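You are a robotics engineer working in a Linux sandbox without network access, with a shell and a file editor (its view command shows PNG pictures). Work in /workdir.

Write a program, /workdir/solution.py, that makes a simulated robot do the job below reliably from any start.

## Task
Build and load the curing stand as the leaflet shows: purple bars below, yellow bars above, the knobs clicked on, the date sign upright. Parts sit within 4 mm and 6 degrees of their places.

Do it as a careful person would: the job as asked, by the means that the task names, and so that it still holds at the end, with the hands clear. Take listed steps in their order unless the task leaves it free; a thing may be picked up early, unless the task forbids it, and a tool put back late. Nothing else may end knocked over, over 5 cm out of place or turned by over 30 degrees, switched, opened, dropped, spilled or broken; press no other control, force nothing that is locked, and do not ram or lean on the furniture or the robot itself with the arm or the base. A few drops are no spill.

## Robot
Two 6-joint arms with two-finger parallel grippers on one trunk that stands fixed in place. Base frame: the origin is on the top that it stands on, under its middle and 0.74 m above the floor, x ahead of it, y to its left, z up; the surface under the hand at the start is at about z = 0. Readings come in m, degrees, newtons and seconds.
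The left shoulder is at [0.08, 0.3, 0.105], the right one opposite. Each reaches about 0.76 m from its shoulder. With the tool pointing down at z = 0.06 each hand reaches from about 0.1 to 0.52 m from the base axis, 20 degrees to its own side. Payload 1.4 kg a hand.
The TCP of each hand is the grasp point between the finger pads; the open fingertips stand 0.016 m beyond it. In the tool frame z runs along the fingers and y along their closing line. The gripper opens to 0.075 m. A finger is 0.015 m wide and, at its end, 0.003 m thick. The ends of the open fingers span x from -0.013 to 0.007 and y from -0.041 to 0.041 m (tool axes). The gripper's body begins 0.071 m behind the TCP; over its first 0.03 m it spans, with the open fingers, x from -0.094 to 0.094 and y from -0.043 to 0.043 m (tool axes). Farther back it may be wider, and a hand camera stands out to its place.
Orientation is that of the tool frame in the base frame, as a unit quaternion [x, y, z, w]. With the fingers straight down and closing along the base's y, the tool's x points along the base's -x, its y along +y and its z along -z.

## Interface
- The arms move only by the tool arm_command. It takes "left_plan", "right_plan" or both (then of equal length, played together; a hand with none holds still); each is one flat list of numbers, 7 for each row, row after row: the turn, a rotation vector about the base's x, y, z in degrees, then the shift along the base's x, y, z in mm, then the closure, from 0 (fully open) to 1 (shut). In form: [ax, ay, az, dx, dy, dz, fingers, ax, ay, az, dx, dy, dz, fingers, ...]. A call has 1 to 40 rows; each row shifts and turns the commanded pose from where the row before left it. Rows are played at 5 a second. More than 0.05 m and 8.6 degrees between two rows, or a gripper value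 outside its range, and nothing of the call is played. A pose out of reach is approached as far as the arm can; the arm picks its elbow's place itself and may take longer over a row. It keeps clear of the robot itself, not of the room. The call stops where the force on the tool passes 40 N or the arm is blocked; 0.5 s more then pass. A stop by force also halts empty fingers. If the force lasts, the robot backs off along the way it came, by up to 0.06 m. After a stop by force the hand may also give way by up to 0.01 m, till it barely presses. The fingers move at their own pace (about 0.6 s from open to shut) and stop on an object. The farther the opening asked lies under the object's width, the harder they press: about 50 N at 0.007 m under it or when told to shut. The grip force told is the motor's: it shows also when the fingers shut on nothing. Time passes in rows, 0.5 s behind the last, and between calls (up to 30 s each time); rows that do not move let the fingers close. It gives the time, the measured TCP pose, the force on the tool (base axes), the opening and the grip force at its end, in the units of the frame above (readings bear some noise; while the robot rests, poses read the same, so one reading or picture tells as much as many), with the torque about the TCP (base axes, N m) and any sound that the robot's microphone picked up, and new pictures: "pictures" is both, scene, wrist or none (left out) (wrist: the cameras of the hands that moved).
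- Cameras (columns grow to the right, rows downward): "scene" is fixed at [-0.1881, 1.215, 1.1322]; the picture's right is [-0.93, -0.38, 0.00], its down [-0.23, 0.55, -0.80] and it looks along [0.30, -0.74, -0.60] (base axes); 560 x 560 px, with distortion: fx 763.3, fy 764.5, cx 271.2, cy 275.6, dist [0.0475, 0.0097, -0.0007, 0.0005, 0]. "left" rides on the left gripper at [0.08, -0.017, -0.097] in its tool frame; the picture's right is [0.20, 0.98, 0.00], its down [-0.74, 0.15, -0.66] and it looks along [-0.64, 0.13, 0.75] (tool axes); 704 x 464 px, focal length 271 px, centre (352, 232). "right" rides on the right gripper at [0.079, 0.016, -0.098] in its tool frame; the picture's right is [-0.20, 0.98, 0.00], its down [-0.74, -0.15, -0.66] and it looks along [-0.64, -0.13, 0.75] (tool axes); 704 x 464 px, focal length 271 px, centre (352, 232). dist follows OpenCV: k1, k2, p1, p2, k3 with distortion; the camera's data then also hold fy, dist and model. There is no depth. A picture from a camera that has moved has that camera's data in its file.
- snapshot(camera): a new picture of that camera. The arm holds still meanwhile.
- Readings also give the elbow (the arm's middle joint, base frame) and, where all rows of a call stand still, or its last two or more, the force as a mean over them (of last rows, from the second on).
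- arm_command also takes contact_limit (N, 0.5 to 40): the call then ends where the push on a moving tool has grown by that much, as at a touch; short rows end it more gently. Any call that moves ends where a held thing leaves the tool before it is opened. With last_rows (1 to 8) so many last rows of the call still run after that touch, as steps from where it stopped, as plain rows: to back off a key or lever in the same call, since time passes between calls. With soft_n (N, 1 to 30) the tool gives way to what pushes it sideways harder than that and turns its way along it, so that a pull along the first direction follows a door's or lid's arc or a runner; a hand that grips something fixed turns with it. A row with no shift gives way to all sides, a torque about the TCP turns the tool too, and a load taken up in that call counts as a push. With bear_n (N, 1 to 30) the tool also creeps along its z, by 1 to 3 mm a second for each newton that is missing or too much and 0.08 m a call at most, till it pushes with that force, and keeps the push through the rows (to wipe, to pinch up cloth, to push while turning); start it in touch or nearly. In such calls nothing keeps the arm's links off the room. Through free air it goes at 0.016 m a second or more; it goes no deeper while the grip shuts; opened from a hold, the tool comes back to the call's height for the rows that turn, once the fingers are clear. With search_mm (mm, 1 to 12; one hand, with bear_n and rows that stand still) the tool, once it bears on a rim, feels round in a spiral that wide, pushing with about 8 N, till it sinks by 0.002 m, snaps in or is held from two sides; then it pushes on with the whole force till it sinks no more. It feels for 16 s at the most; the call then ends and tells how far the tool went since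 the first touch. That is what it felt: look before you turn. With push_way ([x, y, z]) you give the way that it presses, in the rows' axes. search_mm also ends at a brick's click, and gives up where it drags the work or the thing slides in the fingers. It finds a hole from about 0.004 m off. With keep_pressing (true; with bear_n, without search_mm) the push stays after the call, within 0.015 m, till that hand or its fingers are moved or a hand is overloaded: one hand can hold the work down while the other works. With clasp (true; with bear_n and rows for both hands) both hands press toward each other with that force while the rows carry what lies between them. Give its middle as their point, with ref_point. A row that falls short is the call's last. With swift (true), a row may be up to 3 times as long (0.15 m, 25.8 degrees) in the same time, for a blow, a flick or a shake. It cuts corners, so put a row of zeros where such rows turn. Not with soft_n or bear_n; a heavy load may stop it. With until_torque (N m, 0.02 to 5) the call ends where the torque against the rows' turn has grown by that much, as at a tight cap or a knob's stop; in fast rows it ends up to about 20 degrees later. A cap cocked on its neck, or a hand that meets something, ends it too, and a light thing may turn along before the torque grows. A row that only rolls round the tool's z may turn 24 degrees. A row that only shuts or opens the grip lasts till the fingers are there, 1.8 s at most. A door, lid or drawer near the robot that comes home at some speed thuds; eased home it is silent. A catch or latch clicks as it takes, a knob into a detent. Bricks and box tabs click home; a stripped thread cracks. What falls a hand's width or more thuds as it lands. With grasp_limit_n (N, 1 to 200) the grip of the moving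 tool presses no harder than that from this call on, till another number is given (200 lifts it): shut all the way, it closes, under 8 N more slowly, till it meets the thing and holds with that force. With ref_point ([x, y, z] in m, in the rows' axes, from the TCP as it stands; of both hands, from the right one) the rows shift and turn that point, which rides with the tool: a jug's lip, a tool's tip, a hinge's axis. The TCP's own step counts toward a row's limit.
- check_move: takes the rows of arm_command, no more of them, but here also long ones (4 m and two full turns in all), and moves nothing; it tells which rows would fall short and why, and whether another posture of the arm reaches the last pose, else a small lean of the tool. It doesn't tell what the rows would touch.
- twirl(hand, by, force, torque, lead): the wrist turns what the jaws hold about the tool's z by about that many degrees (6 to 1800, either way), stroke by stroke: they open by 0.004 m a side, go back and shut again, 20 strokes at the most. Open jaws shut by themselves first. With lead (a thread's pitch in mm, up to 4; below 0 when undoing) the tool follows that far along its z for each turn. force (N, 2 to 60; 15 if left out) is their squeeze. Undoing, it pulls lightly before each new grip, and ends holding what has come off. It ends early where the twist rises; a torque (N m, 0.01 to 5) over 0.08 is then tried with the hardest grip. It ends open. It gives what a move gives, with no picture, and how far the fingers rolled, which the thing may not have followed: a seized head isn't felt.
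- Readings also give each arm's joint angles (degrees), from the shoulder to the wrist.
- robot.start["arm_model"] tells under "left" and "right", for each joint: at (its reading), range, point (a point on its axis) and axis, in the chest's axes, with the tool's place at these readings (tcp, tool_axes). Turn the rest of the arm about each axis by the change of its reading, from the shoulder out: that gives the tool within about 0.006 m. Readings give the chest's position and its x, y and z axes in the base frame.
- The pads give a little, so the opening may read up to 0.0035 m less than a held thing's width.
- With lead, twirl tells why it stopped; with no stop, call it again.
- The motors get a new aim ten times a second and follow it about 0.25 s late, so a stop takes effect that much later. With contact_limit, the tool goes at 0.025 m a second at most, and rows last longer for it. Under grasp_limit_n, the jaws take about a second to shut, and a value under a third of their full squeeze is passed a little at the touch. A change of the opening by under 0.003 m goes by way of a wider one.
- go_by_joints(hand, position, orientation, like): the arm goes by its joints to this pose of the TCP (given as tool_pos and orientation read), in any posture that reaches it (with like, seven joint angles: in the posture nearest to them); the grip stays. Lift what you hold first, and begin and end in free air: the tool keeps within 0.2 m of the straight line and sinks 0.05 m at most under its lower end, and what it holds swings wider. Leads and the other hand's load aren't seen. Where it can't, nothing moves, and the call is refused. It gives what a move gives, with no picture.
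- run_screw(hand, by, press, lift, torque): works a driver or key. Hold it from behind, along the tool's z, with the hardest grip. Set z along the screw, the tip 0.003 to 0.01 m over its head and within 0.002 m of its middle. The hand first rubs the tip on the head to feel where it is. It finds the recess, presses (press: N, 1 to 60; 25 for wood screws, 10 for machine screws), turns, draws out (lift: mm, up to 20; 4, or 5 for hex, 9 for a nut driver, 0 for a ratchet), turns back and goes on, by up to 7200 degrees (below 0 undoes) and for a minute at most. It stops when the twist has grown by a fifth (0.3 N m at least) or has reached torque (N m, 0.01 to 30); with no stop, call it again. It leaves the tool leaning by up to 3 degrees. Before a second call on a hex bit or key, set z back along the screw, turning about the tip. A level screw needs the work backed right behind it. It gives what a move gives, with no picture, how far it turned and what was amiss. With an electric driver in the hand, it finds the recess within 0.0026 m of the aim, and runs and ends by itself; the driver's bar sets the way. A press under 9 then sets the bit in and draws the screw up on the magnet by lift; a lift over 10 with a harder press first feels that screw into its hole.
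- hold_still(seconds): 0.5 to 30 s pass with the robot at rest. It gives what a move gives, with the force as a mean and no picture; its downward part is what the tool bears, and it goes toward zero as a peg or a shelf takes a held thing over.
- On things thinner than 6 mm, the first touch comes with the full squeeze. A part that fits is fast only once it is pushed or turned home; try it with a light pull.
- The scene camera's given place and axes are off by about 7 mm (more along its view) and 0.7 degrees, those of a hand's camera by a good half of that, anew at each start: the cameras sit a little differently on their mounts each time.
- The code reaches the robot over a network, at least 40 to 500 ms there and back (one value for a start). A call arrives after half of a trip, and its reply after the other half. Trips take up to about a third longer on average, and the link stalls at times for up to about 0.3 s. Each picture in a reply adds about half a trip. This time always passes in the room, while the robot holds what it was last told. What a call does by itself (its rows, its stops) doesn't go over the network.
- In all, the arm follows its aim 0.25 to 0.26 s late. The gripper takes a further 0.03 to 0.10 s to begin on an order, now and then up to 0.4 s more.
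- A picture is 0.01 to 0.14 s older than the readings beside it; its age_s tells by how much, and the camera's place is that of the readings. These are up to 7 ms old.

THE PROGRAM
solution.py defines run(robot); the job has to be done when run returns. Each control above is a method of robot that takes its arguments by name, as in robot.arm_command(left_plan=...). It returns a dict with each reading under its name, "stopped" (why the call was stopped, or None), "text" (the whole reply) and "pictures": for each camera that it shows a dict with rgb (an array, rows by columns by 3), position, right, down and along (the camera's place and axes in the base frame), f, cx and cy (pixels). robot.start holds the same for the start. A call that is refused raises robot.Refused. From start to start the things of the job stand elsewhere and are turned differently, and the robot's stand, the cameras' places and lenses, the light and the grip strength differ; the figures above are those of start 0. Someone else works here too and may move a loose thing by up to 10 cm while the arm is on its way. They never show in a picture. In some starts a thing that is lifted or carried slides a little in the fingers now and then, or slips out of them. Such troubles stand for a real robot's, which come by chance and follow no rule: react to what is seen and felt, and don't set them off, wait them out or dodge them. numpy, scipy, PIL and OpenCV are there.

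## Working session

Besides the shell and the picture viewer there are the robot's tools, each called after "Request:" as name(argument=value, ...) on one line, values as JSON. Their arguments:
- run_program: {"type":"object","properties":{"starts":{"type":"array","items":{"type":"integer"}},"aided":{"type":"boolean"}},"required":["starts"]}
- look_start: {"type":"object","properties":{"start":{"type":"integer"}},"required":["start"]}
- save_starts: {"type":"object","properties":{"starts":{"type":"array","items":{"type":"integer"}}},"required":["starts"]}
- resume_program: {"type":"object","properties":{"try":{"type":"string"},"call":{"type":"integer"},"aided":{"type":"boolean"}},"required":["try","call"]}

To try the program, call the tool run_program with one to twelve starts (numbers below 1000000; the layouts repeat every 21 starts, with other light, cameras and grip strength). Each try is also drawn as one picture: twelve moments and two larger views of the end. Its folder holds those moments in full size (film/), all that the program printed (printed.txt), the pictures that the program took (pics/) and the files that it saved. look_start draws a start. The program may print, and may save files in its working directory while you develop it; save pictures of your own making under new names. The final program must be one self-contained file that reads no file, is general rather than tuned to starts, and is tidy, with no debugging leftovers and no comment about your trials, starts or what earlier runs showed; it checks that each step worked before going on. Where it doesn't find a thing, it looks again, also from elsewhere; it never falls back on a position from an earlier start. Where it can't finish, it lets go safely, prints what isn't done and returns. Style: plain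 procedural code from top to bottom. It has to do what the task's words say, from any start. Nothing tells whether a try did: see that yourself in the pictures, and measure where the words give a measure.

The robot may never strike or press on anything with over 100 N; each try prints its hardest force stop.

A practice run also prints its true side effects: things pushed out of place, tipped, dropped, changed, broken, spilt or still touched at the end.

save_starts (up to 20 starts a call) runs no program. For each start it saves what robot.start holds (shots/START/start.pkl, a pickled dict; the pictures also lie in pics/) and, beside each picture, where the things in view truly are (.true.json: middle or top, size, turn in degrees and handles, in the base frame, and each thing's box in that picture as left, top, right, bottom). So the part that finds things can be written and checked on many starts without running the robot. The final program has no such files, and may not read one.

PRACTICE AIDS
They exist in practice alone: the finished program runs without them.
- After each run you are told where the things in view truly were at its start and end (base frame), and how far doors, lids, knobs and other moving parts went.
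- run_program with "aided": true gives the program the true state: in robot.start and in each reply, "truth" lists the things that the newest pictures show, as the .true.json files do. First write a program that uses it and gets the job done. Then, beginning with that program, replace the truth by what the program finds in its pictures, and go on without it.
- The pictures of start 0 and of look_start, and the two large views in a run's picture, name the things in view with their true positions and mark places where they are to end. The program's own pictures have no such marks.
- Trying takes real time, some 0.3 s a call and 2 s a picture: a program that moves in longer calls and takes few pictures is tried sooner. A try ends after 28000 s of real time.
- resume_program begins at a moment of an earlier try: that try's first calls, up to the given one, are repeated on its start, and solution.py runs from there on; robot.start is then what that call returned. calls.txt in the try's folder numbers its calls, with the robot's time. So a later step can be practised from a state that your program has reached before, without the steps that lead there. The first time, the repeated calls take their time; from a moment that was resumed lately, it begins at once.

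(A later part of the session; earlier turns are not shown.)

View /workdir/tmp/m0.png

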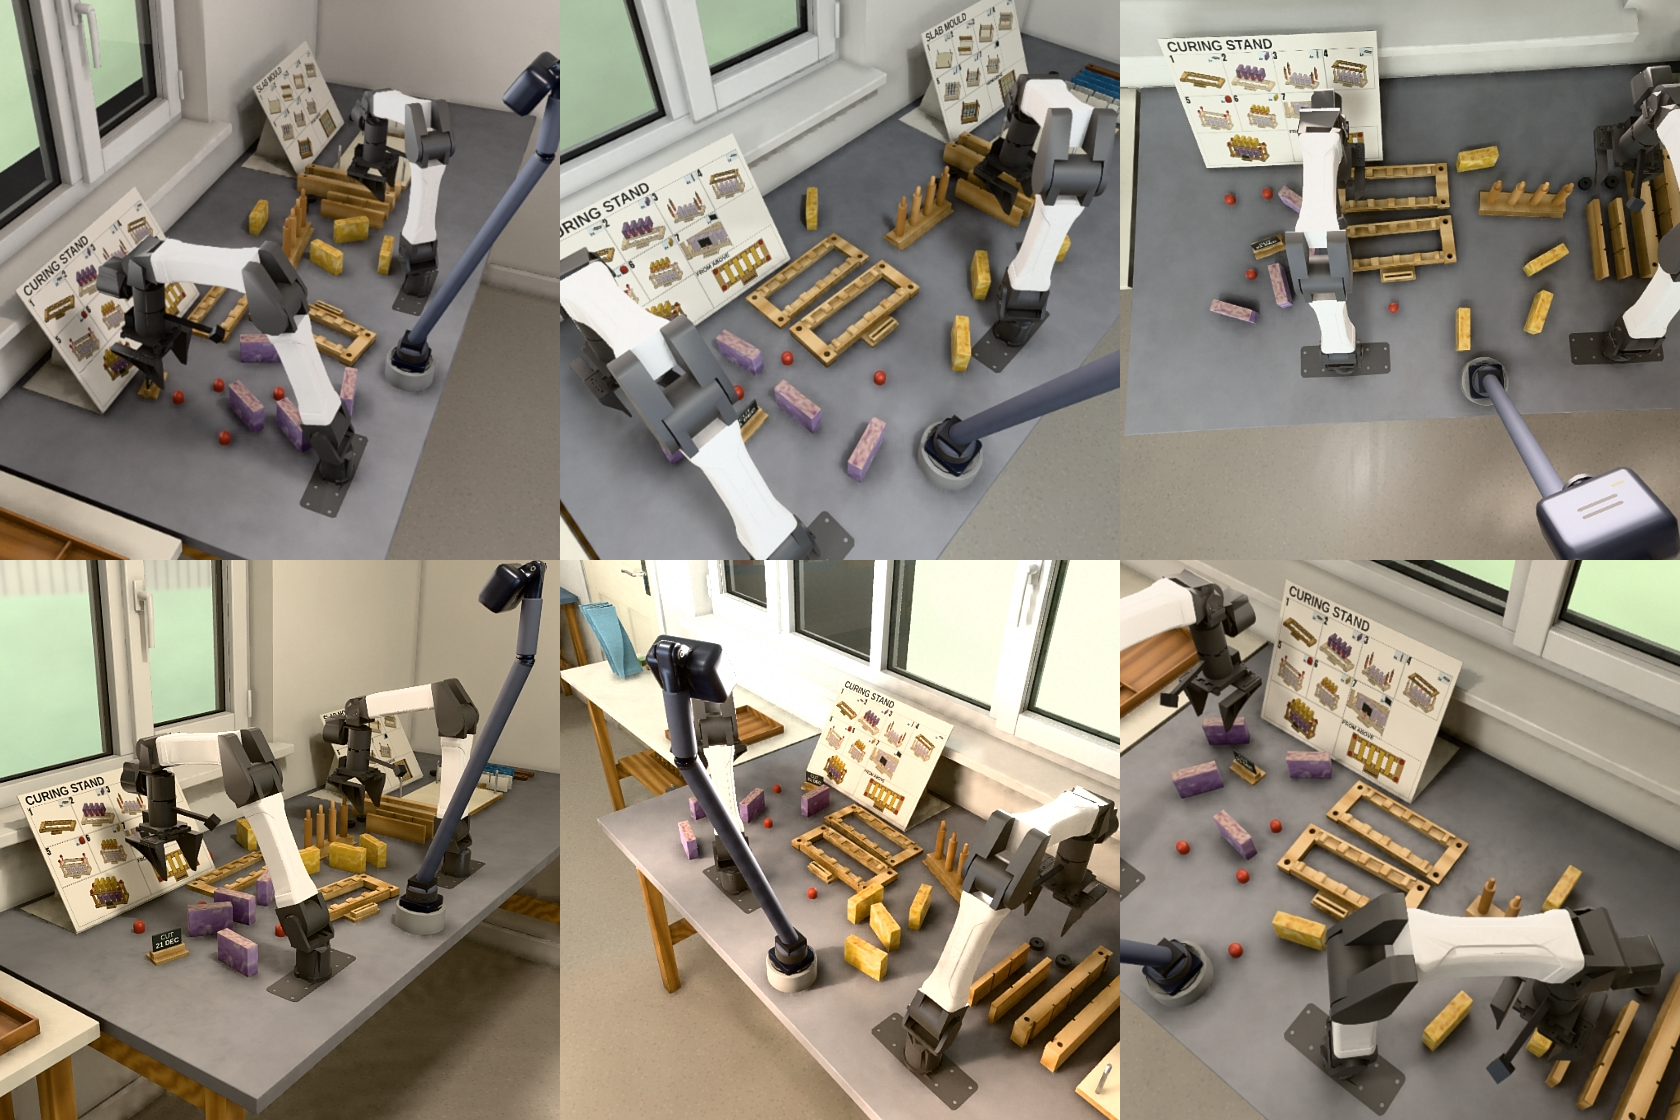

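```bash
cd /workdir; cat > dev/kin.py <<'E'
import numpy as np, pickle
from scipy.spatial.transform import Rotation as Rot
def fk(model, q, chest=np.array([0,0,0.105])):
    R=np.eye(3); t=np.zeros(3); pts=[]; axs=[]
    for i in range(7):
        a=np.array(model['axis'][i],float)
        p=np.array(model['point'][i],float)
        pts.append(R@p+t+chest); axs.append(R@a)
        if not a.any(): continue
        Ri=Rot.from_rotvec(a/np.linalg.norm(a)*np.radians(q[i]-model['at'][i])).as_matrix()
        t=R@(p-Ri@p)+t; R=R@Ri
    return R@np.array(model['tcp'])+t+chest, R@np.array(model['tool_axes']).T, np.array(pts), np.array(axs)
if __name__=='__main__':
    np.set_printoptions(precision=4,suppress=True)
    for s in [0,1,4,7]:
        st=pickle.load(open(f'shots/{s}/start.pkl','rb'))
        for h in ['left','right']:
            m=st['arm_model'][h]
            p,R,pts,axs=fk(m,[0,0,0,90,90,90,0])
            print(s,h,p,R.ravel()); 
            if s==0: print(pts,axs)
    for s in range(20):
        st=pickle.load(open(f'shots/{s}/start.pkl','rb'))
        out=[]
        for h in ['left','right']:
            R=Rot.from_quat(st[h+'_orientation']).as_matrix(); c=st['pictures'][h]
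            out.append(f"{R.T@(c['position']-st[h+'_tool_pos'])} {R.T@c['along']} f{c['f']} {c['cx']} {c['cy']} {c['rgb'].shape[:2]} {c.get('dist')}")
        print(s,out, st['chest position'])
E
python3 dev/kin.py
```

```text
0 left [0.281  0.3    0.1888] [-1.     -0.0001 -0.     -0.      1.      0.0001 -0.      0.0001 -1.    ]
[[0.06   0.3    0.0641]
 [0.08   0.2999 0.105 ]
 [0.08   0.2999 0.105 ]
 [0.08   0.2999 0.369 ]
 [0.325  0.2999 0.429 ]
 [0.3645 0.3    0.355 ]
 [0.325  0.3    0.3198]] [[ 0.      0.     -1.    ]
 [-0.0001  1.      0.    ]
 [ 0.      0.      0.    ]
 [-0.0001  1.     -0.    ]
 [-0.0001  1.     -0.    ]
 [ 1.      0.0001  0.    ]
 [ 0.     -0.0001  1.    ]]
0 right [ 0.2811 -0.3     0.1887] [-1.     -0.0001 -0.     -0.0002  1.      0.0001 -0.      0.0001 -1.    ]
[[ 0.06   -0.3     0.0641]
 [ 0.0799 -0.3     0.105 ]
 [ 0.0799 -0.3     0.105 ]
 [ 0.08   -0.3     0.3691]
 [ 0.325  -0.3     0.429 ]
 [ 0.3645 -0.3     0.355 ]
 [ 0.325  -0.3     0.3197]] [[ 0.      0.      1.    ]
 [-0.      1.      0.    ]
 [ 0.      0.      0.    ]
 [-0.      1.      0.    ]
 [-0.      1.     -0.    ]
 [-1.     -0.0001  0.    ]
 [-0.      0.0001 -1.    ]]
1 left [0.281  0.3    0.1887] [-1.      0.0001  0.     -0.      1.     -0.     -0.     -0.     -1.    ]
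1 right [ 0.281  -0.3001  0.1887] [-1.      0.0001 -0.0001  0.0001  1.     -0.0001  0.0001 -0.0001 -1.    ]
4 left [0.2811 0.3001 0.1887] [-1.     -0.      0.0002  0.      1.     -0.     -0.0002 -0.     -1.    ]
4 right [ 0.281  -0.3     0.1887] [-1.      0.     -0.      0.0001  1.     -0.     -0.     -0.     -1.    ]
7 left [0.2811 0.3    0.1887] [-1.     -0.0001  0.0001 -0.0001  1.     -0.     -0.0002 -0.     -1.    ]
7 right [ 0.281  -0.3     0.1887] [-1.     -0.0001  0.     -0.0001  1.     -0.0001 -0.0001 -0.0001 -1.    ]
0 ['[ 0.0799 -0.0169 -0.097 ] [-0.6434  0.1317  0.7541] f270.8 352.0 232.0 (464, 704) None', '[ 0.078   0.0166 -0.0988] [-0.6437 -0.1358  0.753 ] f270.8 352.0 232.0 (464, 704) None'] [0.0001, -0.0001, 0.1051]
1 ['[ 0.0783 -0.0157 -0.0983] [-0.6435  0.1309  0.7542] f270.8 352.0 232.0 (464, 704) None', '[ 0.0797  0.0161 -0.0988] [-0.644  -0.1326  0.7534] f270.8 352.0 232.0 (464, 704) None'] [0.0, 0.0001, 0.1051]
2 ['[ 0.0802 -0.017  -0.097 ] [-0.6417  0.135   0.7549] f270.8 352.0 232.0 (464, 704) None', '[ 0.078   0.0158 -0.0986] [-0.6421 -0.1326  0.7552] f270.8 352.0 232.0 (464, 704) None'] [-0.0002, 0.0002, 0.1051]
3 ['[ 0.0786 -0.0167 -0.0982] [-0.6438  0.1326  0.7537] f270.8 352.0 232.0 (464, 704) None', '[ 0.0781  0.0165 -0.0985] [-0.6423 -0.1338  0.7546] f270.8 352.0 232.0 (464, 704) None'] [-0.0001, -0.0, 0.1049]
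4 ['[ 0.0785 -0.0166 -0.098 ] [-0.6433  0.133   0.7539] f270.8 352.0 232.0 (464, 704) None', '[ 0.078   0.0172 -0.0986] [-0.6427 -0.1337  0.7543] f270.8 352.0 232.0 (464, 704) None'] [0.0, -0.0001, 0.105]
5 ['[ 0.079  -0.0163 -0.098 ] [-0.6422  0.1325  0.7551] f270.8 352.0 232.0 (464, 704) None', '[ 0.0781  0.016  -0.0985] [-0.6423 -0.1345  0.7545] f270.8 352.0 232.0 (464, 704) None'] [-0.0001, -0.0, 0.1049]
6 ['[ 0.0788 -0.0167 -0.0982] [-0.642   0.1321  0.7552] f270.8 352.0 232.0 (464, 704) None', '[ 0.078   0.0171 -0.0983] [-0.6432 -0.1327  0.7542] f270.8 352.0 232.0 (464, 704) None'] [0.0, -0.0002, 0.1049]
7 ['[ 0.079  -0.0164 -0.0981] [-0.6433  0.1341  0.7537] f270.8 352.0 232.0 (464, 704) None', '[ 0.0755  0.0149 -0.0944] [-0.6422 -0.1331  0.755 ] f270.8 352.0 232.0 (464, 704) None'] [0.0001, -0.0001, 0.1049]
8 ['[ 0.0789 -0.0166 -0.0981] [-0.6433  0.1325  0.7541] f270.8 352.0 232.0 (464, 704) None', '[ 0.0783  0.017  -0.0984] [-0.6428 -0.1344  0.7542] f270.8 352.0 232.0 (464, 704) None'] [0.0002, 0.0, 0.1051]
9 ['[ 0.0787 -0.0158 -0.0982] [-0.6441  0.1323  0.7533] f270.8 352.0 232.0 (464, 704) None', '[ 0.0789  0.0157 -0.0981] [-0.6435 -0.1336  0.7537] f270.8 352.0 232.0 (464, 704) None'] [0.0002, -0.0, 0.105]
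10 ['[ 0.0789 -0.016  -0.0979] [-0.6421  0.1335  0.7549] f270.8 352.0 232.0 (464, 704) None', '[ 0.0783  0.0156 -0.0986] [-0.643  -0.1314  0.7545] f270.8 352.0 232.0 (464, 704) None'] [-0.0001, -0.0, 0.1052]
11 ['[ 0.0788 -0.0162 -0.0982] [-0.6436  0.1314  0.754 ] f270.8 352.0 232.0 (464, 704) None', '[ 0.0783  0.0155 -0.0985] [-0.6442 -0.1343  0.7529] f270.8 352.0 232.0 (464, 704) None'] [-0.0002, -0.0, 0.1051]
12 ['[ 0.0789 -0.0165 -0.098 ] [-0.6425  0.1325  0.7547] f270.8 352.0 232.0 (464, 704) None', '[ 0.0781  0.0163 -0.0986] [-0.6428 -0.133   0.7543] f270.8 352.0 232.0 (464, 704) None'] [0.0, 0.0001, 0.105]
13 ['[ 0.0789 -0.0164 -0.098 ] [-0.6427  0.1349  0.7542] f270.8 352.0 232.0 (464, 704) None', '[ 0.0787  0.0154 -0.0986] [-0.6432 -0.1322  0.7542] f270.8 352.0 232.0 (464, 704) None'] [0.0, -0.0001, 0.1049]
14 ['[ 0.0787 -0.0165 -0.0981] [-0.6423  0.1338  0.7547] f270.8 352.0 232.0 (464, 704) None', '[ 0.0779  0.0163 -0.0983] [-0.6415 -0.1319  0.7557] f270.8 352.0 232.0 (464, 704) None'] [-0.0, 0.0, 0.105]
15 ['[ 0.0789 -0.0161 -0.0982] [-0.645   0.1334  0.7524] f270.8 352.0 232.0 (464, 704) None', '[ 0.0783  0.0156 -0.0985] [-0.643  -0.1335  0.7541] f270.8 352.0 232.0 (464, 704) None'] [0.0, 0.0001, 0.1049]
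16 ['[ 0.0787 -0.0163 -0.0979] [-0.6446  0.1326  0.7528] f270.8 352.0 232.0 (464, 704) None', '[ 0.079   0.0158 -0.0984] [-0.6439 -0.1341  0.7532] f270.8 352.0 232.0 (464, 704) None'] [-0.0002, -0.0002, 0.1049]
17 ['[ 0.0789 -0.016  -0.0981] [-0.644   0.1337  0.7533] f270.8 352.0 232.0 (464, 704) None', '[ 0.079   0.0152 -0.0984] [-0.6437 -0.133   0.7535] f270.8 352.0 232.0 (464, 704) None'] [0.0, 0.0, 0.105]
18 ['[ 0.0784 -0.0164 -0.098 ] [-0.6433  0.1347  0.7537] f270.8 352.0 232.0 (464, 704) None', '[ 0.0792  0.0167 -0.0981] [-0.6441 -0.1345  0.7529] f270.8 352.0 232.0 (464, 704) None'] [-0.0001, -0.0002, 0.105]
19 ['[ 0.0789 -0.0167 -0.0982] [-0.6433  0.1364  0.7534] f270.8 352.0 232.0 (464, 704) None', '[ 0.0776  0.016  -0.0985] [-0.6436 -0.1329  0.7539] f270.8 352.0 232.0 (464, 704) None'] [0.0, 0.0002, 0.1051]
```

View /workdir/tmp/m1.png

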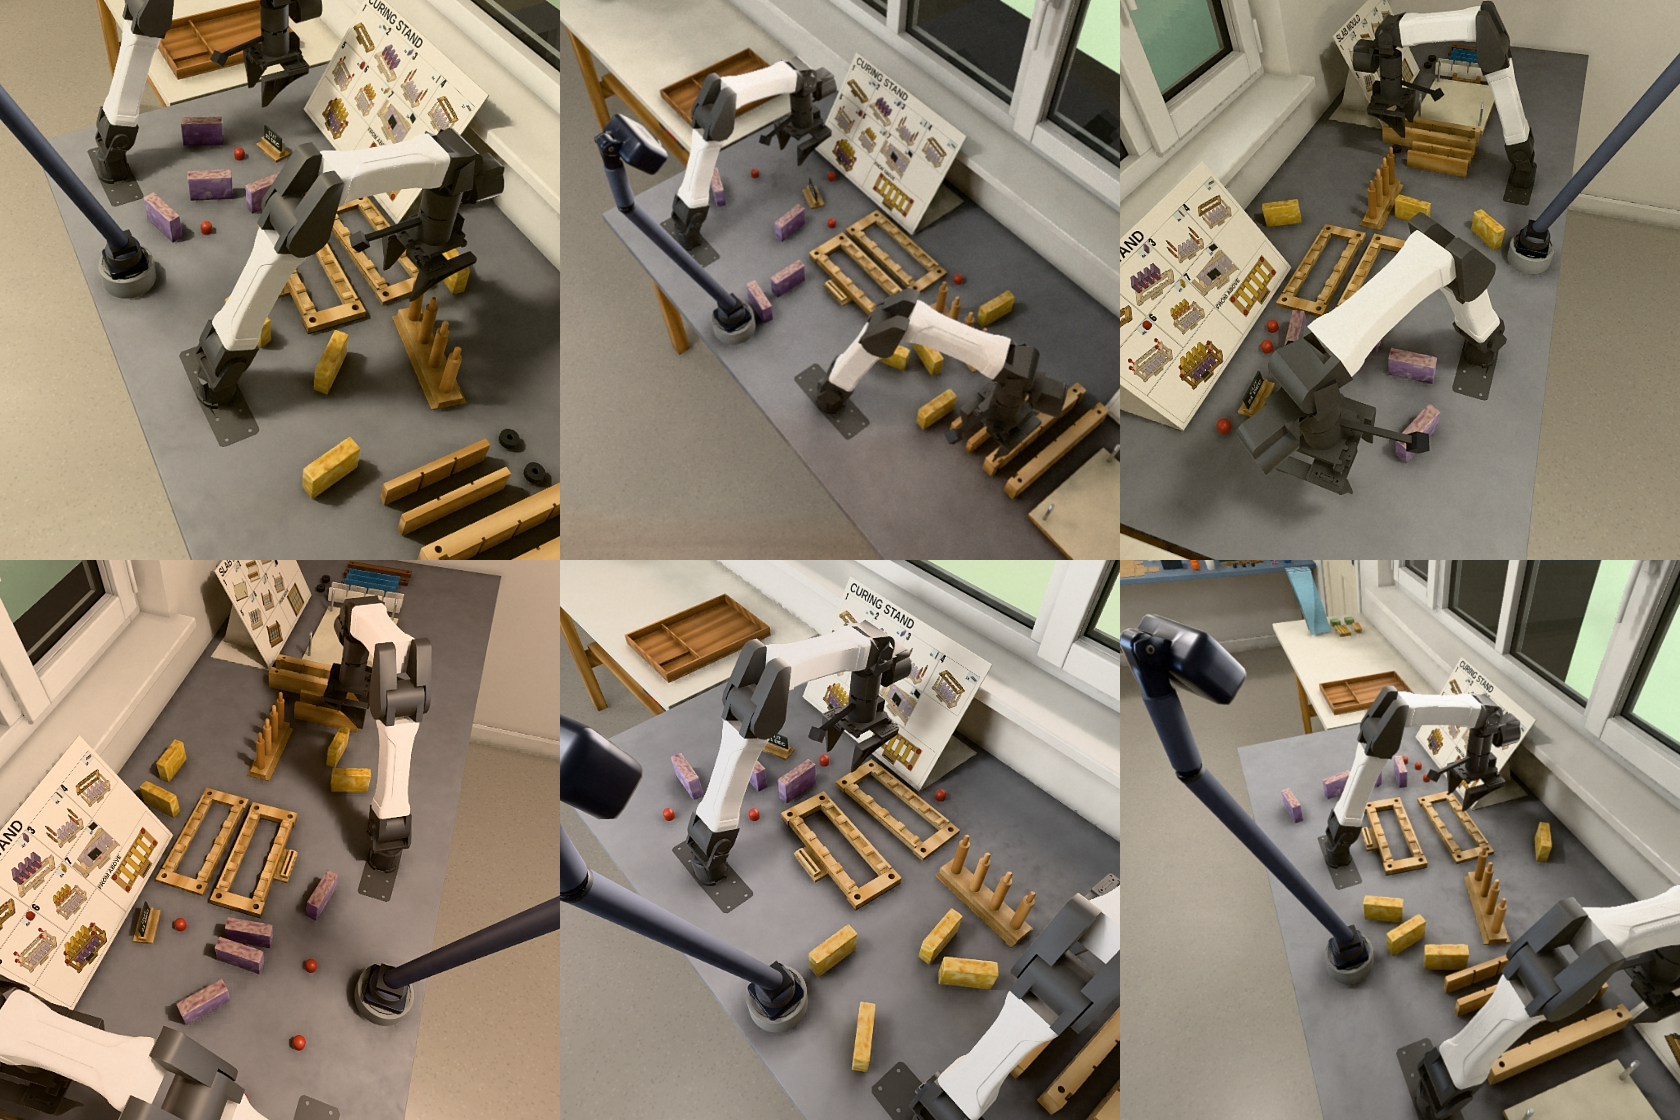

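```bash
cd /workdir; cat > dev/k.py <<'E'
import numpy as np
import cv2
from scipy.spatial.transform import Rotation as Rot

SIDE = {"left": 1.0, "right": -1.0}
SIGN = {"left": np.array([-1, 1, 1, 1, 1, 1.0]), "right": np.array([1, 1, 1, 1, -1, -1.0])}
LOW = np.array([-148, -88, 2, -88, 2, -118.0])
HIGH = np.array([173, 118, 175, 88, 178, 118.0])
DOWN = np.diag([-1.0, 1.0, -1.0])

def rx(a):
    c, s = np.cos(a), np.sin(a)
    return np.array([[1, 0, 0], [0, c, -s], [0, s, c]])
def ry(a):
    c, s = np.cos(a), np.sin(a)
    return np.array([[c, 0, s], [0, 1, 0], [-s, 0, c]])
def rz(a):
    c, s = np.cos(a), np.sin(a)
    return np.array([[c, -s, 0], [s, c, 0], [0, 0, 1]])
def pose(R, p):
    T = np.eye(4); T[:3, :3] = R; T[:3, 3] = p
    return T
def inv(T):
    return pose(T[:3, :3].T, -T[:3, :3].T @ T[:3, 3])

def fk(hand, q, full=False):
    a = np.radians((np.asarray(q, float) - [0, 0, 90, 90, 90, 0]) * SIGN[hand])
    R = rz(a[0])
    shoulder = np.array([0.06, 0.3 * SIDE[hand], 0.105]) + R @ [0.02, 0, 0]
    R = R @ ry(a[1])
    elbow = shoulder + R @ [0, 0, 0.264]
    R = R @ ry(a[2])
    fore = elbow + R @ [0.245, 0, 0.06]
    R = R @ ry(a[3])
    wrist = fore + R @ [0, 0, -0.074]
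    R = R @ rx(a[4]) @ rz(a[5])
    T = pose(R @ DOWN, wrist + R @ [-0.044, 0, -0.1663])
    return (T, shoulder, elbow, fore, wrist) if full else T

def ik(hand, T):
    R = T[:3, :3] @ DOWN
    w = T[:3, 3] - R @ [-0.044, 0, -0.1663] - [0.06, 0.3 * SIDE[hand], 0.105]
    a0 = np.arctan2(w[1], w[0])
    M = rz(-a0) @ R
    a4 = -np.arcsin(np.clip(M[1, 2], -1, 1))
    pitch = np.arctan2(M[0, 2], M[2, 2])
    a5 = np.arctan2(M[1, 0], M[1, 1])
    u = np.hypot(w[0], w[1]) - 0.02 + 0.074 * np.sin(pitch)
    v = w[2] + 0.074 * np.cos(pitch)
    l1, l2, d = 0.264, np.hypot(0.245, 0.06), np.hypot(u, v)
    c = (d * d - l1 * l1 - l2 * l2) / (2 * l1 * l2)
    if abs(c) > 1:
        return None
    bend = np.arccos(c)
    a1 = np.arctan2(u, v) - np.arctan2(l2 * np.sin(bend), l1 + l2 * np.cos(bend))
    a2 = bend - np.arctan2(0.245, 0.06)
    return np.degrees([a0, a1, a2, pitch - a1 - a2, a4, a5]) * SIGN[hand] + [0, 0, 90, 90, 90, 0]

def margin(hand, T):
    q = ik(hand, T)
    return -99.0 if q is None else float(min((q - LOW).min(), (HIGH - q).min()))
def read_pose(r, hand):
    return pose(Rot.from_quat(r[hand + "_orientation"]).as_matrix(), r[hand + "_tool_pos"])
def read_q(r, hand):
    return np.array(r[hand + "_joint angles"])[[0, 1, 3, 4, 5, 6]]
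def tool(p, az=0.0, lean=0.0, roll=0.0):
    return pose(rz(np.radians(az)) @ ry(-np.radians(lean)) @ rz(np.radians(roll)) @ DOWN, p)
E
cat > dev/t1.py <<'E'
from k import *
import pickle
np.set_printoptions(precision=4,suppress=True,linewidth=200)
for s in [0,1,4,7]:
    st=pickle.load(open(f'../shots/{s}/start.pkl','rb'))
    for h in ['left','right']:
        T=read_pose(st,h); q=read_q(st,h)
        print(fk(h,q)[:3,3]-T[:3,3], ik(h,T)-q)
q=np.array([20,30,80,40,60,50.]);print(ik('left',fk('left',q)),ik('right',fk('right',q)))
import kin
for h in ['left','right']:
    p,R,_,_=kin.fk(st['arm_model'][h],np.insert(q,2,0)); print(p-fk(h,q)[:3,3],np.abs(R-fk(h,q)[:3,:3]).max())
for lean in [0,10,20,30,45,60]:
    out=[]
    for r in np.arange(0.1,0.72,0.05):
        zs=[z for z in np.arange(-0.0,0.6,0.005) if margin('left',tool([0.06+r,0.3,z],0,lean))>2]
        out.append(f"{r:.2f}:{min(zs):.2f}-{max(zs):.2f}" if zs else f"{r:.2f}:--")
    print(lean,' '.join(out))
E
cd dev; python3 t1.py
```

```text
[-0.0003  0.0001 -0.0002] [-0.0075 -0.0102 -0.061  -0.0277 -0.0579  0.0167]
[-0.0004  0.0003 -0.    ] [-0.0072  0.0532 -0.0723 -0.0397 -0.0398  0.0208]
[ 0. -0.  0.] [ 0.0085 -0.0186  0.0344 -0.0313  0.0502  0.1064]
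[-0.      0.0003 -0.0001] [ 0.0046 -0.0445  0.0124 -0.0916  0.084   0.1484]
[-0.0001  0.     -0.0003] [ 0.0286 -0.0809  0.0314 -0.0477  0.0175  0.0421]
[-0.0001 -0.     -0.    ] [-0.0248 -0.0116  0.0028 -0.0191 -0.0555  0.0001]
[-0.0005 -0.0003 -0.0005] [-0.0711  0.0844 -0.2359  0.1085 -0.0677 -0.0762]
[-0.0001  0.0003  0.0001] [ 0.0162 -0.0188  0.0496 -0.1105  0.0605  0.0301]
[20. 30. 80. 40. 60. 50.] [20. 30. 80. 40. 60. 50.]
[0.0001 0.0001 0.    ] 0.00015710899081497476
[-0.     -0.     -0.0001] 0.00013403344827428096
0 0.10:-0.00-0.14 0.15:-0.00-0.16 0.20:-0.00-0.17 0.25:-0.00-0.17 0.30:-0.00-0.16 0.35:-0.00-0.14 0.40:-0.00-0.10 0.45:-0.00-0.04 0.50:-- 0.55:-- 0.60:-- 0.65:-- 0.70:--
10 0.10:-0.00-0.15 0.15:-0.00-0.18 0.20:-0.00-0.20 0.25:-0.00-0.21 0.30:-0.00-0.21 0.35:-0.00-0.19 0.40:-0.00-0.17 0.45:-0.00-0.12 0.50:-0.00-0.04 0.55:-- 0.60:-- 0.65:-- 0.70:--
20 0.10:-0.00-0.18 0.15:-0.00-0.21 0.20:-0.00-0.24 0.25:-0.00-0.25 0.30:-0.00-0.25 0.35:-0.00-0.24 0.40:-0.00-0.22 0.45:-0.00-0.19 0.50:-0.00-0.13 0.55:-0.00-0.03 0.60:-- 0.65:-- 0.70:--
30 0.10:-0.00-0.21 0.15:-0.00-0.26 0.20:-0.00-0.28 0.25:-0.00-0.29 0.30:-0.00-0.30 0.35:-0.00-0.29 0.40:-0.00-0.28 0.45:-0.00-0.25 0.50:-0.00-0.20 0.55:-0.00-0.13 0.60:-0.00-0.01 0.65:-- 0.70:--
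45 0.10:0.07-0.28 0.15:-0.00-0.32 0.20:-0.00-0.35 0.25:-0.00-0.36 0.30:-0.00-0.37 0.35:-0.00-0.37 0.40:-0.00-0.35 0.45:-0.00-0.33 0.50:-0.00-0.29 0.55:-0.00-0.24 0.60:-0.00-0.17 0.65:-0.00-0.06 0.70:--
60 0.10:-- 0.15:0.11-0.41 0.20:0.04-0.43 0.25:0.03-0.44 0.30:-0.00-0.45 0.35:-0.00-0.44 0.40:-0.00-0.42 0.45:-0.00-0.40 0.50:-0.00-0.37 0.55:-0.00-0.33 0.60:-0.00-0.28 0.65:-0.00-0.21 0.70:-0.00-0.10
```

```bash
cd /workdir; cat > dev/x1.py <<'E'

import pickle
np.set_printoptions(precision=4,suppress=True,linewidth=200)
def rows_to(A, B, grip, step=0.03, turn=6.0):
    rv = Rot.from_matrix(B[:3, :3] @ A[:3, :3].T).as_rotvec(degrees=True)
    d = B[:3, 3] - A[:3, 3]
    n = int(max(1, np.ceil(np.linalg.norm(d) / step), np.ceil(np.linalg.norm(rv) / turn)))
    return [list(rv / n) + list(d * 1000 / n) + [grip] for _ in range(n)]
def run(robot):
    cmd = {h: read_pose(robot.start, h) for h in SIDE}
    log=[]
    def go(hand, T, grip=0.0, pic=True):
        rows = rows_to(cmd[hand], T, grip) + [[0,0,0,0,0,0,grip]]
        r = robot.arm_command(**{hand + "_plan": [float(x) for row in rows for x in row]}, pictures="wrist" if pic else "none")
        cmd[hand] = T
        M = read_pose(r, hand)
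        print(hand, 'margin %.0f'%margin(hand,T), 'err', (M[:3, 3] - T[:3, 3]) * 1000, Rot.from_matrix(M[:3, :3] @ T[:3, :3].T).as_rotvec(degrees=True), 'dq',read_q(r,hand)-ik(hand,T), r["stopped"], r[hand+'_ft_force'], r['t'])
        log.append((hand,T,r))
        return r
    r=go("left", tool([0.36, 0.30, 0.25], 0, 30))
    print(r['text'])
    for y in [0.48,0.39,0.30,0.22]:
        go("left", tool([0.50, y, 0.24], 0, 30))
    for y in [0.22,0.30,0.39,0.48]:
        go("left", tool([0.48, y, 0.15], 0, 25))
    go("left", tool([0.30, 0.3, 0.2], 0, 15))
    go("left", tool([0.25, 0.18, 0.12], 0, 0))
    go("left", tool([0.33, 0.18, 0.08], 0, 0))
    go("left", tool([0.33, 0.18, 0.08], 0, 0),grip=1.0)
    go("left", tool([0.45, 0.18, 0.08], 0, 0),grip=0.0)
    go("left", tool([0.30, 0.3, 0.2], 0, 15))
    go("right", tool([0.33, -0.12, 0.2], 30, 15))
    print(robot.snapshot(camera='scene')['text'])
    pickle.dump(log,open('log.pkl','wb'))
    import os; print(os.getcwd(), os.listdir('.'), os.path.exists('/workdir/dev/k.py'), os.cpu_count())
E
cat dev/k.py dev/x1.py > solution.py
```

```text
(no output)
```

Request:
run_program(starts=[2], aided=true)

```text
start 2: the program crashed; ended at 4 s after 2 calls; force stops 0; side effects: none; picture: runs/003_start2/film.png
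truly, at the start (base frame, m): curing stand base middle [0.301, 0.176, 0.013], turned -87.0 degrees; slatted deck middle [0.455, 0.18, 0.009], turned -90.0 degrees; corner post middle [0.409, -0.049, 0.069], turned -95.0 degrees; corner post middle [0.404, -0.099, 0.069], turned -95.0 degrees; corner post middle [0.4, -0.149, 0.069], turned -95.0 degrees; corner post middle [0.395, -0.199, 0.069], turned -95.0 degrees; new lavender soap bar middle [0.271, 0.372, 0.03], turned -9.0 degrees; new lavender soap bar middle [0.418, 0.393, 0.03], turned -127.0 degrees; new lavender soap bar middle [0.229, 0.437, 0.03], turned 13.0 degrees; new lavender soap bar middle [0.176, 0.538, 0.03], turned -109.0 degrees; new calendula soap bar middle [0.111, 0.038, 0.03], turned -5.0 degrees; new calendula soap bar middle [0.507, -0.025, 0.03], turned -83.0 degrees; new calendula soap bar middle [0.141, -0.131, 0.03], turned -24.0 degrees; new calendula soap bar middle [0.258, -0.159, 0.03], turned 117.0 degrees; date sign middle [0.328, 0.469, 0.031], turned -73.0 degrees; post knob middle [0.446, 0.558, 0.011], turned 133.0 degrees
truly, at the end (base frame, m): curing stand base middle [0.301, 0.176, 0.013], turned -87.0 degrees; slatted deck middle [0.455, 0.18, 0.009], turned -90.0 degrees; corner post middle [0.409, -0.049, 0.069], turned -95.0 degrees; corner post middle [0.404, -0.099, 0.069], turned -95.0 degrees; corner post middle [0.4, -0.149, 0.069], turned -95.0 degrees; corner post middle [0.395, -0.199, 0.069], turned -95.0 degrees; new lavender soap bar middle [0.271, 0.372, 0.03], turned -9.0 degrees; new lavender soap bar middle [0.418, 0.393, 0.03], turned -127.0 degrees; new lavender soap bar middle [0.229, 0.437, 0.03], turned 13.0 degrees; new lavender soap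 bar middle [0.176, 0.538, 0.03], turned -109.0 degrees; new calendula soap bar middle [0.111, 0.038, 0.03], turned -5.0 degrees; new calendula soap bar middle [0.507, -0.025, 0.03], turned -83.0 degrees; new calendula soap bar middle [0.141, -0.131, 0.03], turned -24.0 degrees; new calendula soap bar middle [0.258, -0.159, 0.03], turned 117.0 degrees; post knob middle [0.446, 0.558, 0.011], turned 133.0 degrees; post knob middle [0.456, 0.471, 0.011], turned 86.0 degrees
left margin 15 err [-1.4 -0.6 -3.1] [-0.1107  0.8161 -0.0297] dq [ 0.      0.2386  0.3062  0.3552 -0.1     0.1   ] None [0.7, 0.0, 0.2] 2.0
t: 2.0
left_tool_pos: [0.3586, 0.2994, 0.2469]
left_orientation: [0.0, 0.968, -0.001, 0.252]
left_ft_force: [0.7, 0.0, 0.2]
left_ft_torque: [-0.02, 0.03, -0.02]
left_gripper_width: 0.0749
left_grip_force: 0.0
left_joint angles: [0.0, -5.8, 0.0, 83.6, 73.1, 89.9, 0.1]
left_elbow: [0.053, 0.3, 0.3679]
right_tool_pos: [0.397, -0.2956, 0.1208]
right_orientation: [-0.009, 1.0, 0.004, -0.015]
right_ft_force: [0.1, -0.5, 0.3]
right_ft_torque: [0.03, -0.01, -0.01]
right_gripper_width: 0.0749
right_grip_force: 0.0
right_joint angles: [0.5, 26.2, 0.0, 73.5, 82.0, 89.5, -0.4]
right_elbow: [0.1971, -0.2988, 0.3421]
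left joints allow a turn about the tool's z of: [120.0, -120.0]
chest position: [-0.0002, 0.0002, 0.1051]
chest axes: [[1.0, 0.0, 0.0], [0.0, 1.0, 0.0], [0.0, 0.0, 1.0]]
Traceback (most recent call last):
  File "solution.py", line 90, in run
    go("left", tool([0.50, y, 0.24], 0, 30))
    ~~^^^^^^^^^^^^^^^^^^^^^^^^^^^^^^^^^^^^^^
  File "solution.py", line 84, in go
    print(hand, 'margin %.0f'%margin(hand,T), 'err', (M[:3, 3] - T[:3, 3]) * 1000, Rot.from_matrix(M[:3, :3] @ T[:3, :3].T).as_rotvec(degrees=True), 'dq',read_q(r,hand)-ik(hand,T), r["stopped"], r[hand+'_ft_force'], r['t'])
                                                                                                                                                          ~~~~~~~~~~~~~~^~~~~~~~~~~
TypeError: unsupported operand type(s) for -: 'float' and 'NoneType'
```

Request:
run_program(starts=[2], aided=true)

```text
start 2: the program ran to its end; ended at 28 s after 17 calls; force stops 0; side effects: none; picture: runs/004_start2/film.png
truly, at the start (base frame, m): curing stand base middle [0.301, 0.176, 0.013], turned -87.0 degrees; slatted deck middle [0.455, 0.18, 0.009], turned -90.0 degrees; corner post middle [0.409, -0.049, 0.069], turned -95.0 degrees; corner post middle [0.404, -0.099, 0.069], turned -95.0 degrees; corner post middle [0.4, -0.149, 0.069], turned -95.0 degrees; corner post middle [0.395, -0.199, 0.069], turned -95.0 degrees; new lavender soap bar middle [0.271, 0.372, 0.03], turned -9.0 degrees; new lavender soap bar middle [0.418, 0.393, 0.03], turned -127.0 degrees; new lavender soap bar middle [0.229, 0.437, 0.03], turned 13.0 degrees; new lavender soap bar middle [0.176, 0.538, 0.03], turned -109.0 degrees; new calendula soap bar middle [0.111, 0.038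, 0.03], turned -5.0 degrees; new calendula soap bar middle [0.507, -0.025, 0.03], turned -83.0 degrees; new calendula soap bar middle [0.141, -0.131, 0.03], turned -24.0 degrees; new calendula soap bar middle [0.258, -0.159, 0.03], turned 117.0 degrees; date sign middle [0.328, 0.469, 0.031], turned -73.0 degrees; post knob middle [0.446, 0.558, 0.011], turned 133.0 degrees
truly, at the end (base frame, m): curing stand base middle [0.301, 0.176, 0.013], turned -87.0 degrees; slatted deck middle [0.455, 0.18, 0.009], turned -90.0 degrees; corner post middle [0.409, -0.049, 0.069], turned -95.0 degrees; corner post middle [0.404, -0.099, 0.069], turned -95.0 degrees; corner post middle [0.4, -0.149, 0.069], turned -95.0 degrees; corner post middle [0.395, -0.199, 0.069], turned -95.0 degrees; new lavender soap bar middle [0.271, 0.372, 0.03], turned -9.0 degrees; new lavender soap bar middle [0.418, 0.393, 0.03], turned -127.0 degrees; new lavender soap bar middle [0.229, 0.437, 0.03], turned 13.0 degrees; new lavender soap bar middle [0.176, 0.538, 0.03], turned -109.0 degrees; new calendula soap bar middle [0.111, 0.038, 0.03], turned -5.0 degrees; new calendula soap bar middle [0.507, -0.025, 0.03], turned -83.0 degrees; new calendula soap bar middle [0.141, -0.131, 0.03], turned -24.0 degrees; new calendula soap bar middle [0.258, -0.159, 0.03], turned 117.0 degrees; date sign middle [0.328, 0.469, 0.031], turned -73.0 degrees; post knob middle [0.446, 0.558, 0.011], turned 133.0 degrees
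rip_force: 0.0
right_joint angles: [0.5, 26.2, 0.0, 73.5, 82.0, 89.5, -0.4]
right_elbow: [0.1971, -0.2988, 0.3421]
left joints allow a turn about the tool's z of: [120.0, -120.0]
chest position: [-0.0002, 0.0002, 0.1051]
chest axes: [[1.0, 0.0, 0.0], [0.0, 1.0, 0.0], [0.0, 0.0, 1.0]]
left margin 21 err [-3.  -0.4  0.3] [0.334  0.3056 0.4659] dq [ 0.1482 -0.5953  0.6993 -0.0682  0.6393  0.2736] None [-1.0, -0.8, -1.1] 4.2
left margin 26 err [-0.1 -1.3 -1.8] [-0.0807  0.7019 -0.5058] dq [ 0.0795  0.4965 -0.5154  0.7085 -0.1496 -0.3737] None [2.2, 0.5, 1.2] 5.6
left margin 28 err [ 0.7 -0.8 -4.2] [ 0.0285  0.9209 -0.4717] dq [ 0.1     0.86   -0.4333  0.4734 -0.2    -0.4   ] None [1.3, 0.2, 0.1] 7.0
left margin 26 err [-1.  -0.9  1.8] [-0.0808 -0.0569 -0.5064] dq [ 0.0205 -0.3035 -0.0154  0.1085 -0.2504 -0.3263] None [-1.9, 0.1, -1.5] 8.5
left margin 33 err [-0.2  0.2  3.9] [ 0.2734 -0.6542 -0.1742] dq [ 0.1961 -0.6395  0.0768 -0.0875  0.4236 -0.1423] None [0.8, -0.2, 1.1] 10.1
left margin 34 err [-0.1  0.2 -2.7] [0.4852 0.6263 0.4599] dq [ 0.2     0.505  -0.1602  0.2552  0.6     0.4   ] None [0.4, -0.1, 0.8] 11.5
left margin 33 err [-2.6  1.   2. ] [ 0.4849 -0.1819  0.4596] dq [ 0.0039 -0.8395  0.7768 -0.1875  0.5764  0.2423] None [-1.7, -0.8, -2.1] 12.9
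left margin 29 err [-1.4 -0.8  1.8] [ 0.4849 -0.1819  0.4596] dq [ 0.2271 -0.8156  0.8597 -0.5111  0.6388  0.4155] None [-1.5, -0.4, -1.3] 14.3
left margin 9 err [2.6 0.2 0. ] [-0.2811 -0.0605 -0.4995] dq [-0.2     0.3555 -0.3213 -0.2342 -0.5    -0.6   ] None [1.2, 0.6, 0.8] 16.9
left margin 14 err [0.8 0.9 2.9] [ 0.1146 -0.573   0.    ] dq [-0.0497 -0.3203 -0.3813  0.3016  0.3    -0.0497] None [0.5, -0.1, 0.8] 19.0
left margin 21 err [-4.5  1.5  2.1] [ 0.4584 -0.1146  0.3438] dq [ 0.1849 -1.1254  0.8335  0.1919  0.4     0.5849] None [-2.1, 0.5, 0.4] 20.4
left margin 21 err [-2.8  0.8  1.8] [ 0.2292 -0.1146  0.    ] dq [ 0.2849 -0.6254  0.4335  0.2919  0.3     0.2849] None [-1.7, 0.6, -0.9] 21.8
left margin 11 err [-2.7 -1.2  1.8] [ 0.1146 -0.2292  0.3438] dq [ 0.3355 -0.6892  0.7349 -0.1456  0.2     0.5355] None [-1.6, 0.6, -0.4] 23.4
left margin 9 err [ 2.9 -1.4  0.3] [ 0.281  -0.2877  0.4994] dq [ 0.5     0.3555 -0.3213 -0.3342  0.6     0.9   ] None [0.5, -0.5, 1.4] 25.8
right margin 9 err [ 0.5  0.9 -3. ] [-0.096   0.8122  0.1882] dq [-0.0962  0.6649 -0.2198  0.2251 -0.356  -0.1706] None [0.3, 0.0, -0.8] 28.1
taken
/workdir/runs/004_start2 ['.link', 'solution.py', 'printed.txt', 'pics', 'log.pkl'] True 2
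```

```bash
cd /workdir; ls runs/004_start2/pics runs/004_start2/film | head -80; cat runs/004_start2/calls.txt | cut -c1-200 | head; cat > dev/mont.py <<'E'
import sys,cv2,numpy as np
def mont(files,out,cols=2,scale=1.0,rot=True,crop=None):
    ims=[]
    for f in files:
        im=cv2.imread(f) if isinstance(f,str) else f
        if crop: im=im[crop[1]:crop[3],crop[0]:crop[2]]
        if rot: im=im[::-1,::-1]
        if scale!=1: im=cv2.resize(im,None,fx=scale,fy=scale,interpolation=cv2.INTER_CUBIC if scale>1 else cv2.INTER_AREA)
        im=np.ascontiguousarray(im)
        if isinstance(f,str): cv2.putText(im,f.split('/')[-1][:-4],(4,14),0,0.5,(0,255,255),1)
        ims.append(im)
    h=max(i.shape[0] for i in ims); w=max(i.shape[1] for i in ims)
    rows=(len(ims)+cols-1)//cols
    M=np.zeros((h*rows,w*cols,3),np.uint8)
    for k,im in enumerate(ims): M[h*(k//cols):h*(k//cols)+im.shape[0],w*(k%cols):w*(k%cols)+im.shape[1]]=im
    cv2.imwrite(out,M)
if __name__=='__main__':
    import glob
    run=glob.glob(f'/workdir/runs/{int(sys.argv[1]):03d}_*')[0]
    cols=int(sys.argv[2]); scale=float(sys.argv[3])
    files=[f for n in sys.argv[4:] for f in sorted(glob.glob(f'{run}/pics/{int(n):03d}_*.png'))]
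    mont(files,'/workdir/tmp/m.png',cols,scale,rot=not any('scene' in f for f in files))
E
python3 dev/mont.py 4 2 1.3 2 3 4 5
```

```text
runs/004_start2/film:
00_0s.png
01_6s.png
02_6s.png
03_11s.png
04_11s.png
05_17s.png
06_17s.png
07_23s.png
08_23s.png
09_28s.png
10_28s.png
11_28s.png

runs/004_start2/pics:
000_left.json
000_left.png
000_right.json
000_right.png
000_scene.json
000_scene.png
001_left.json
001_left.png
002_left.json
002_left.png
003_left.json
003_left.png
005_left.json
005_left.png
006_left.json
006_left.png
007_left.json
007_left.png
008_left.json
008_left.png
010_left.json
010_left.png
011_left.json
011_left.png
012_left.json
012_left.png
014_left.json
014_left.png
015_left.json
015_left.png
016_left.json
016_left.png
017_left.json
017_left.png
019_left.json
019_left.png
020_right.json
020_right.png
021_scene.json
021_scene.png
1 2.0 s arm_command
2 4.2 s arm_command
3 5.6 s arm_command
4 7.0 s arm_command
5 8.5 s arm_command
6 10.1 s arm_command
7 11.5 s arm_command
8 12.9 s arm_command
9 14.3 s arm_command
10 16.9 s arm_command
```

View /workdir/tmp/m.png

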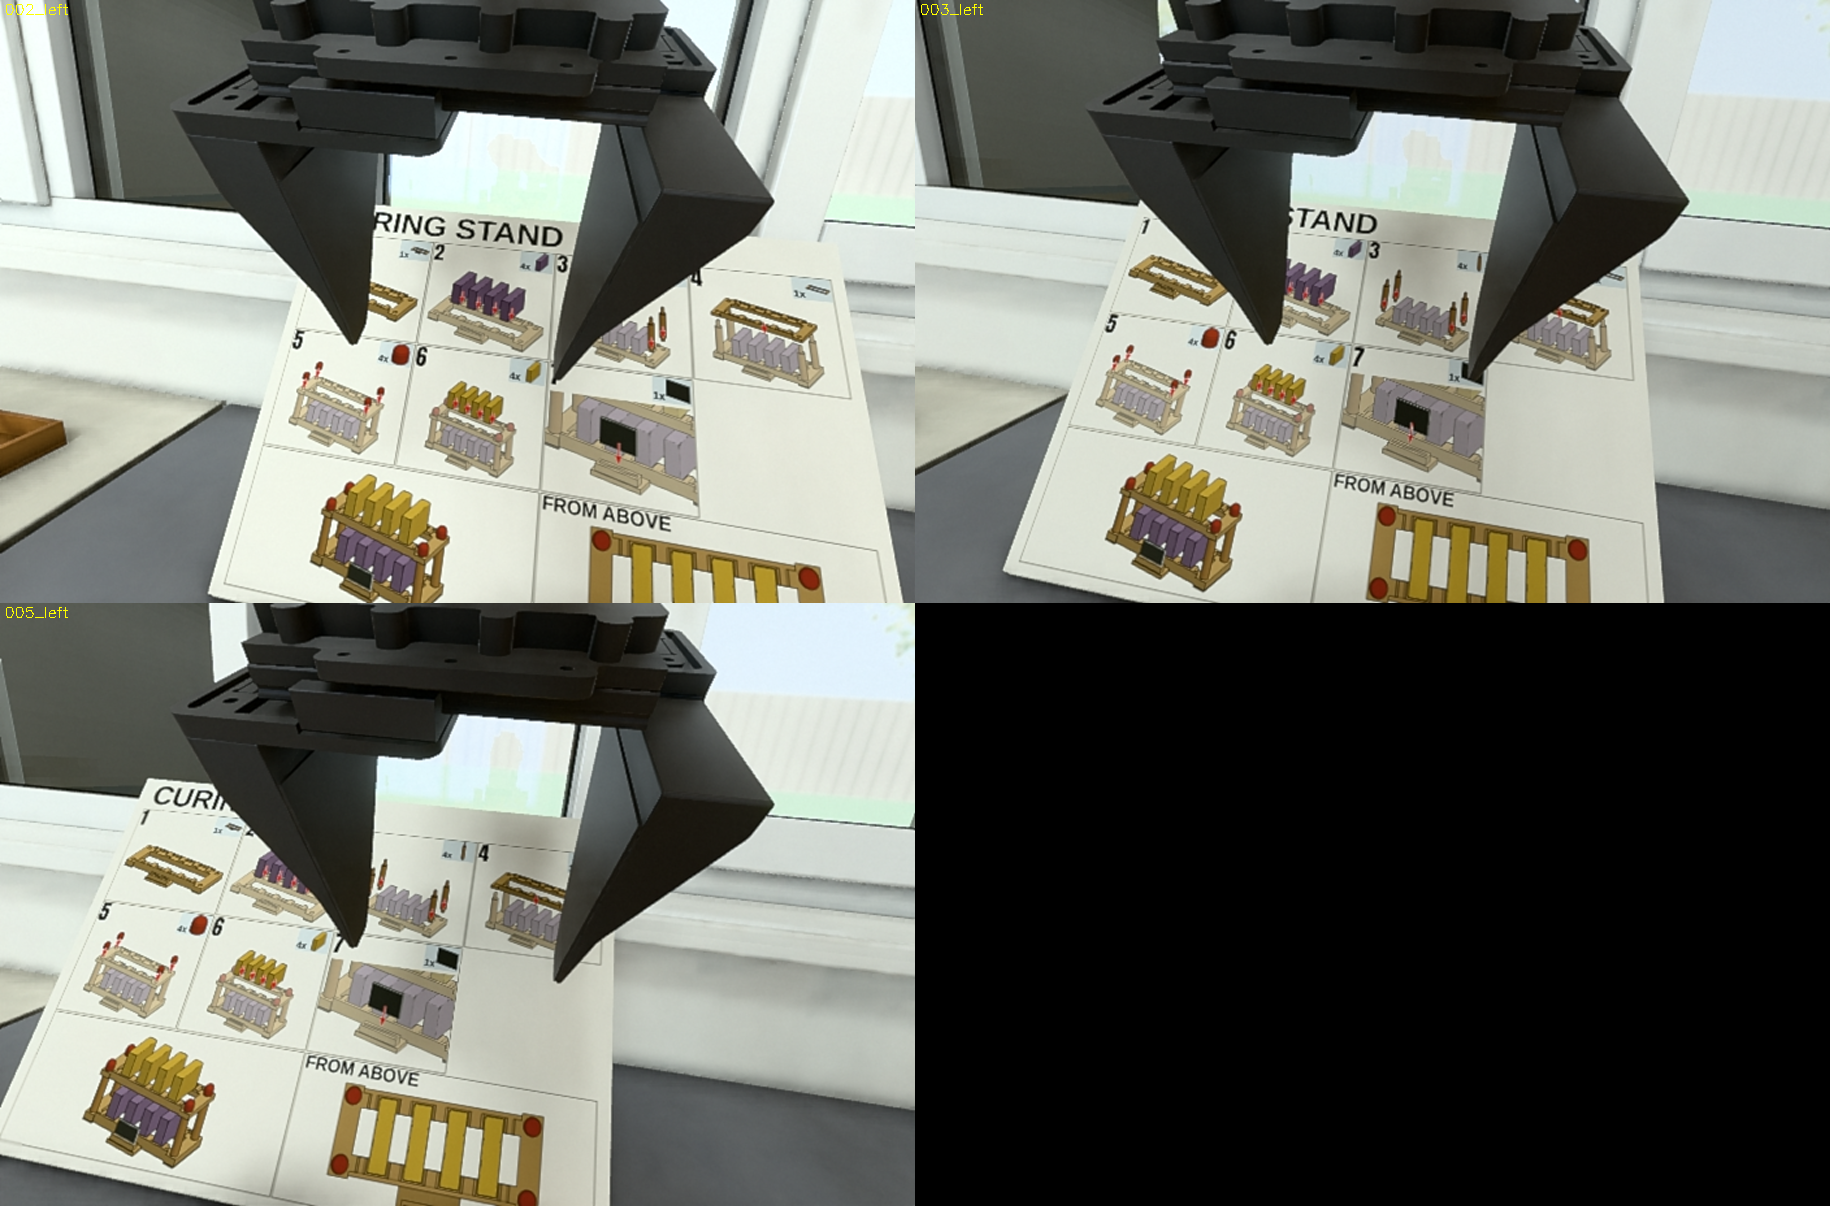

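```bash
cd /workdir; python3 - <<'E'
import sys; sys.path.insert(0,'dev')
from mont import *
d='runs/004_start2/pics/'
mont([d+'007_left.png',d+'008_left.png',d+'010_left.png',d+'011_left.png'],'tmp/m.png',2,1.4,crop=(30,0,680,340))
mont([d+'014_left.png',d+'015_left.png',d+'016_left.png',d+'017_left.png'],'tmp/m2.png',2,1.3)
E
```

```text
(no output)
```

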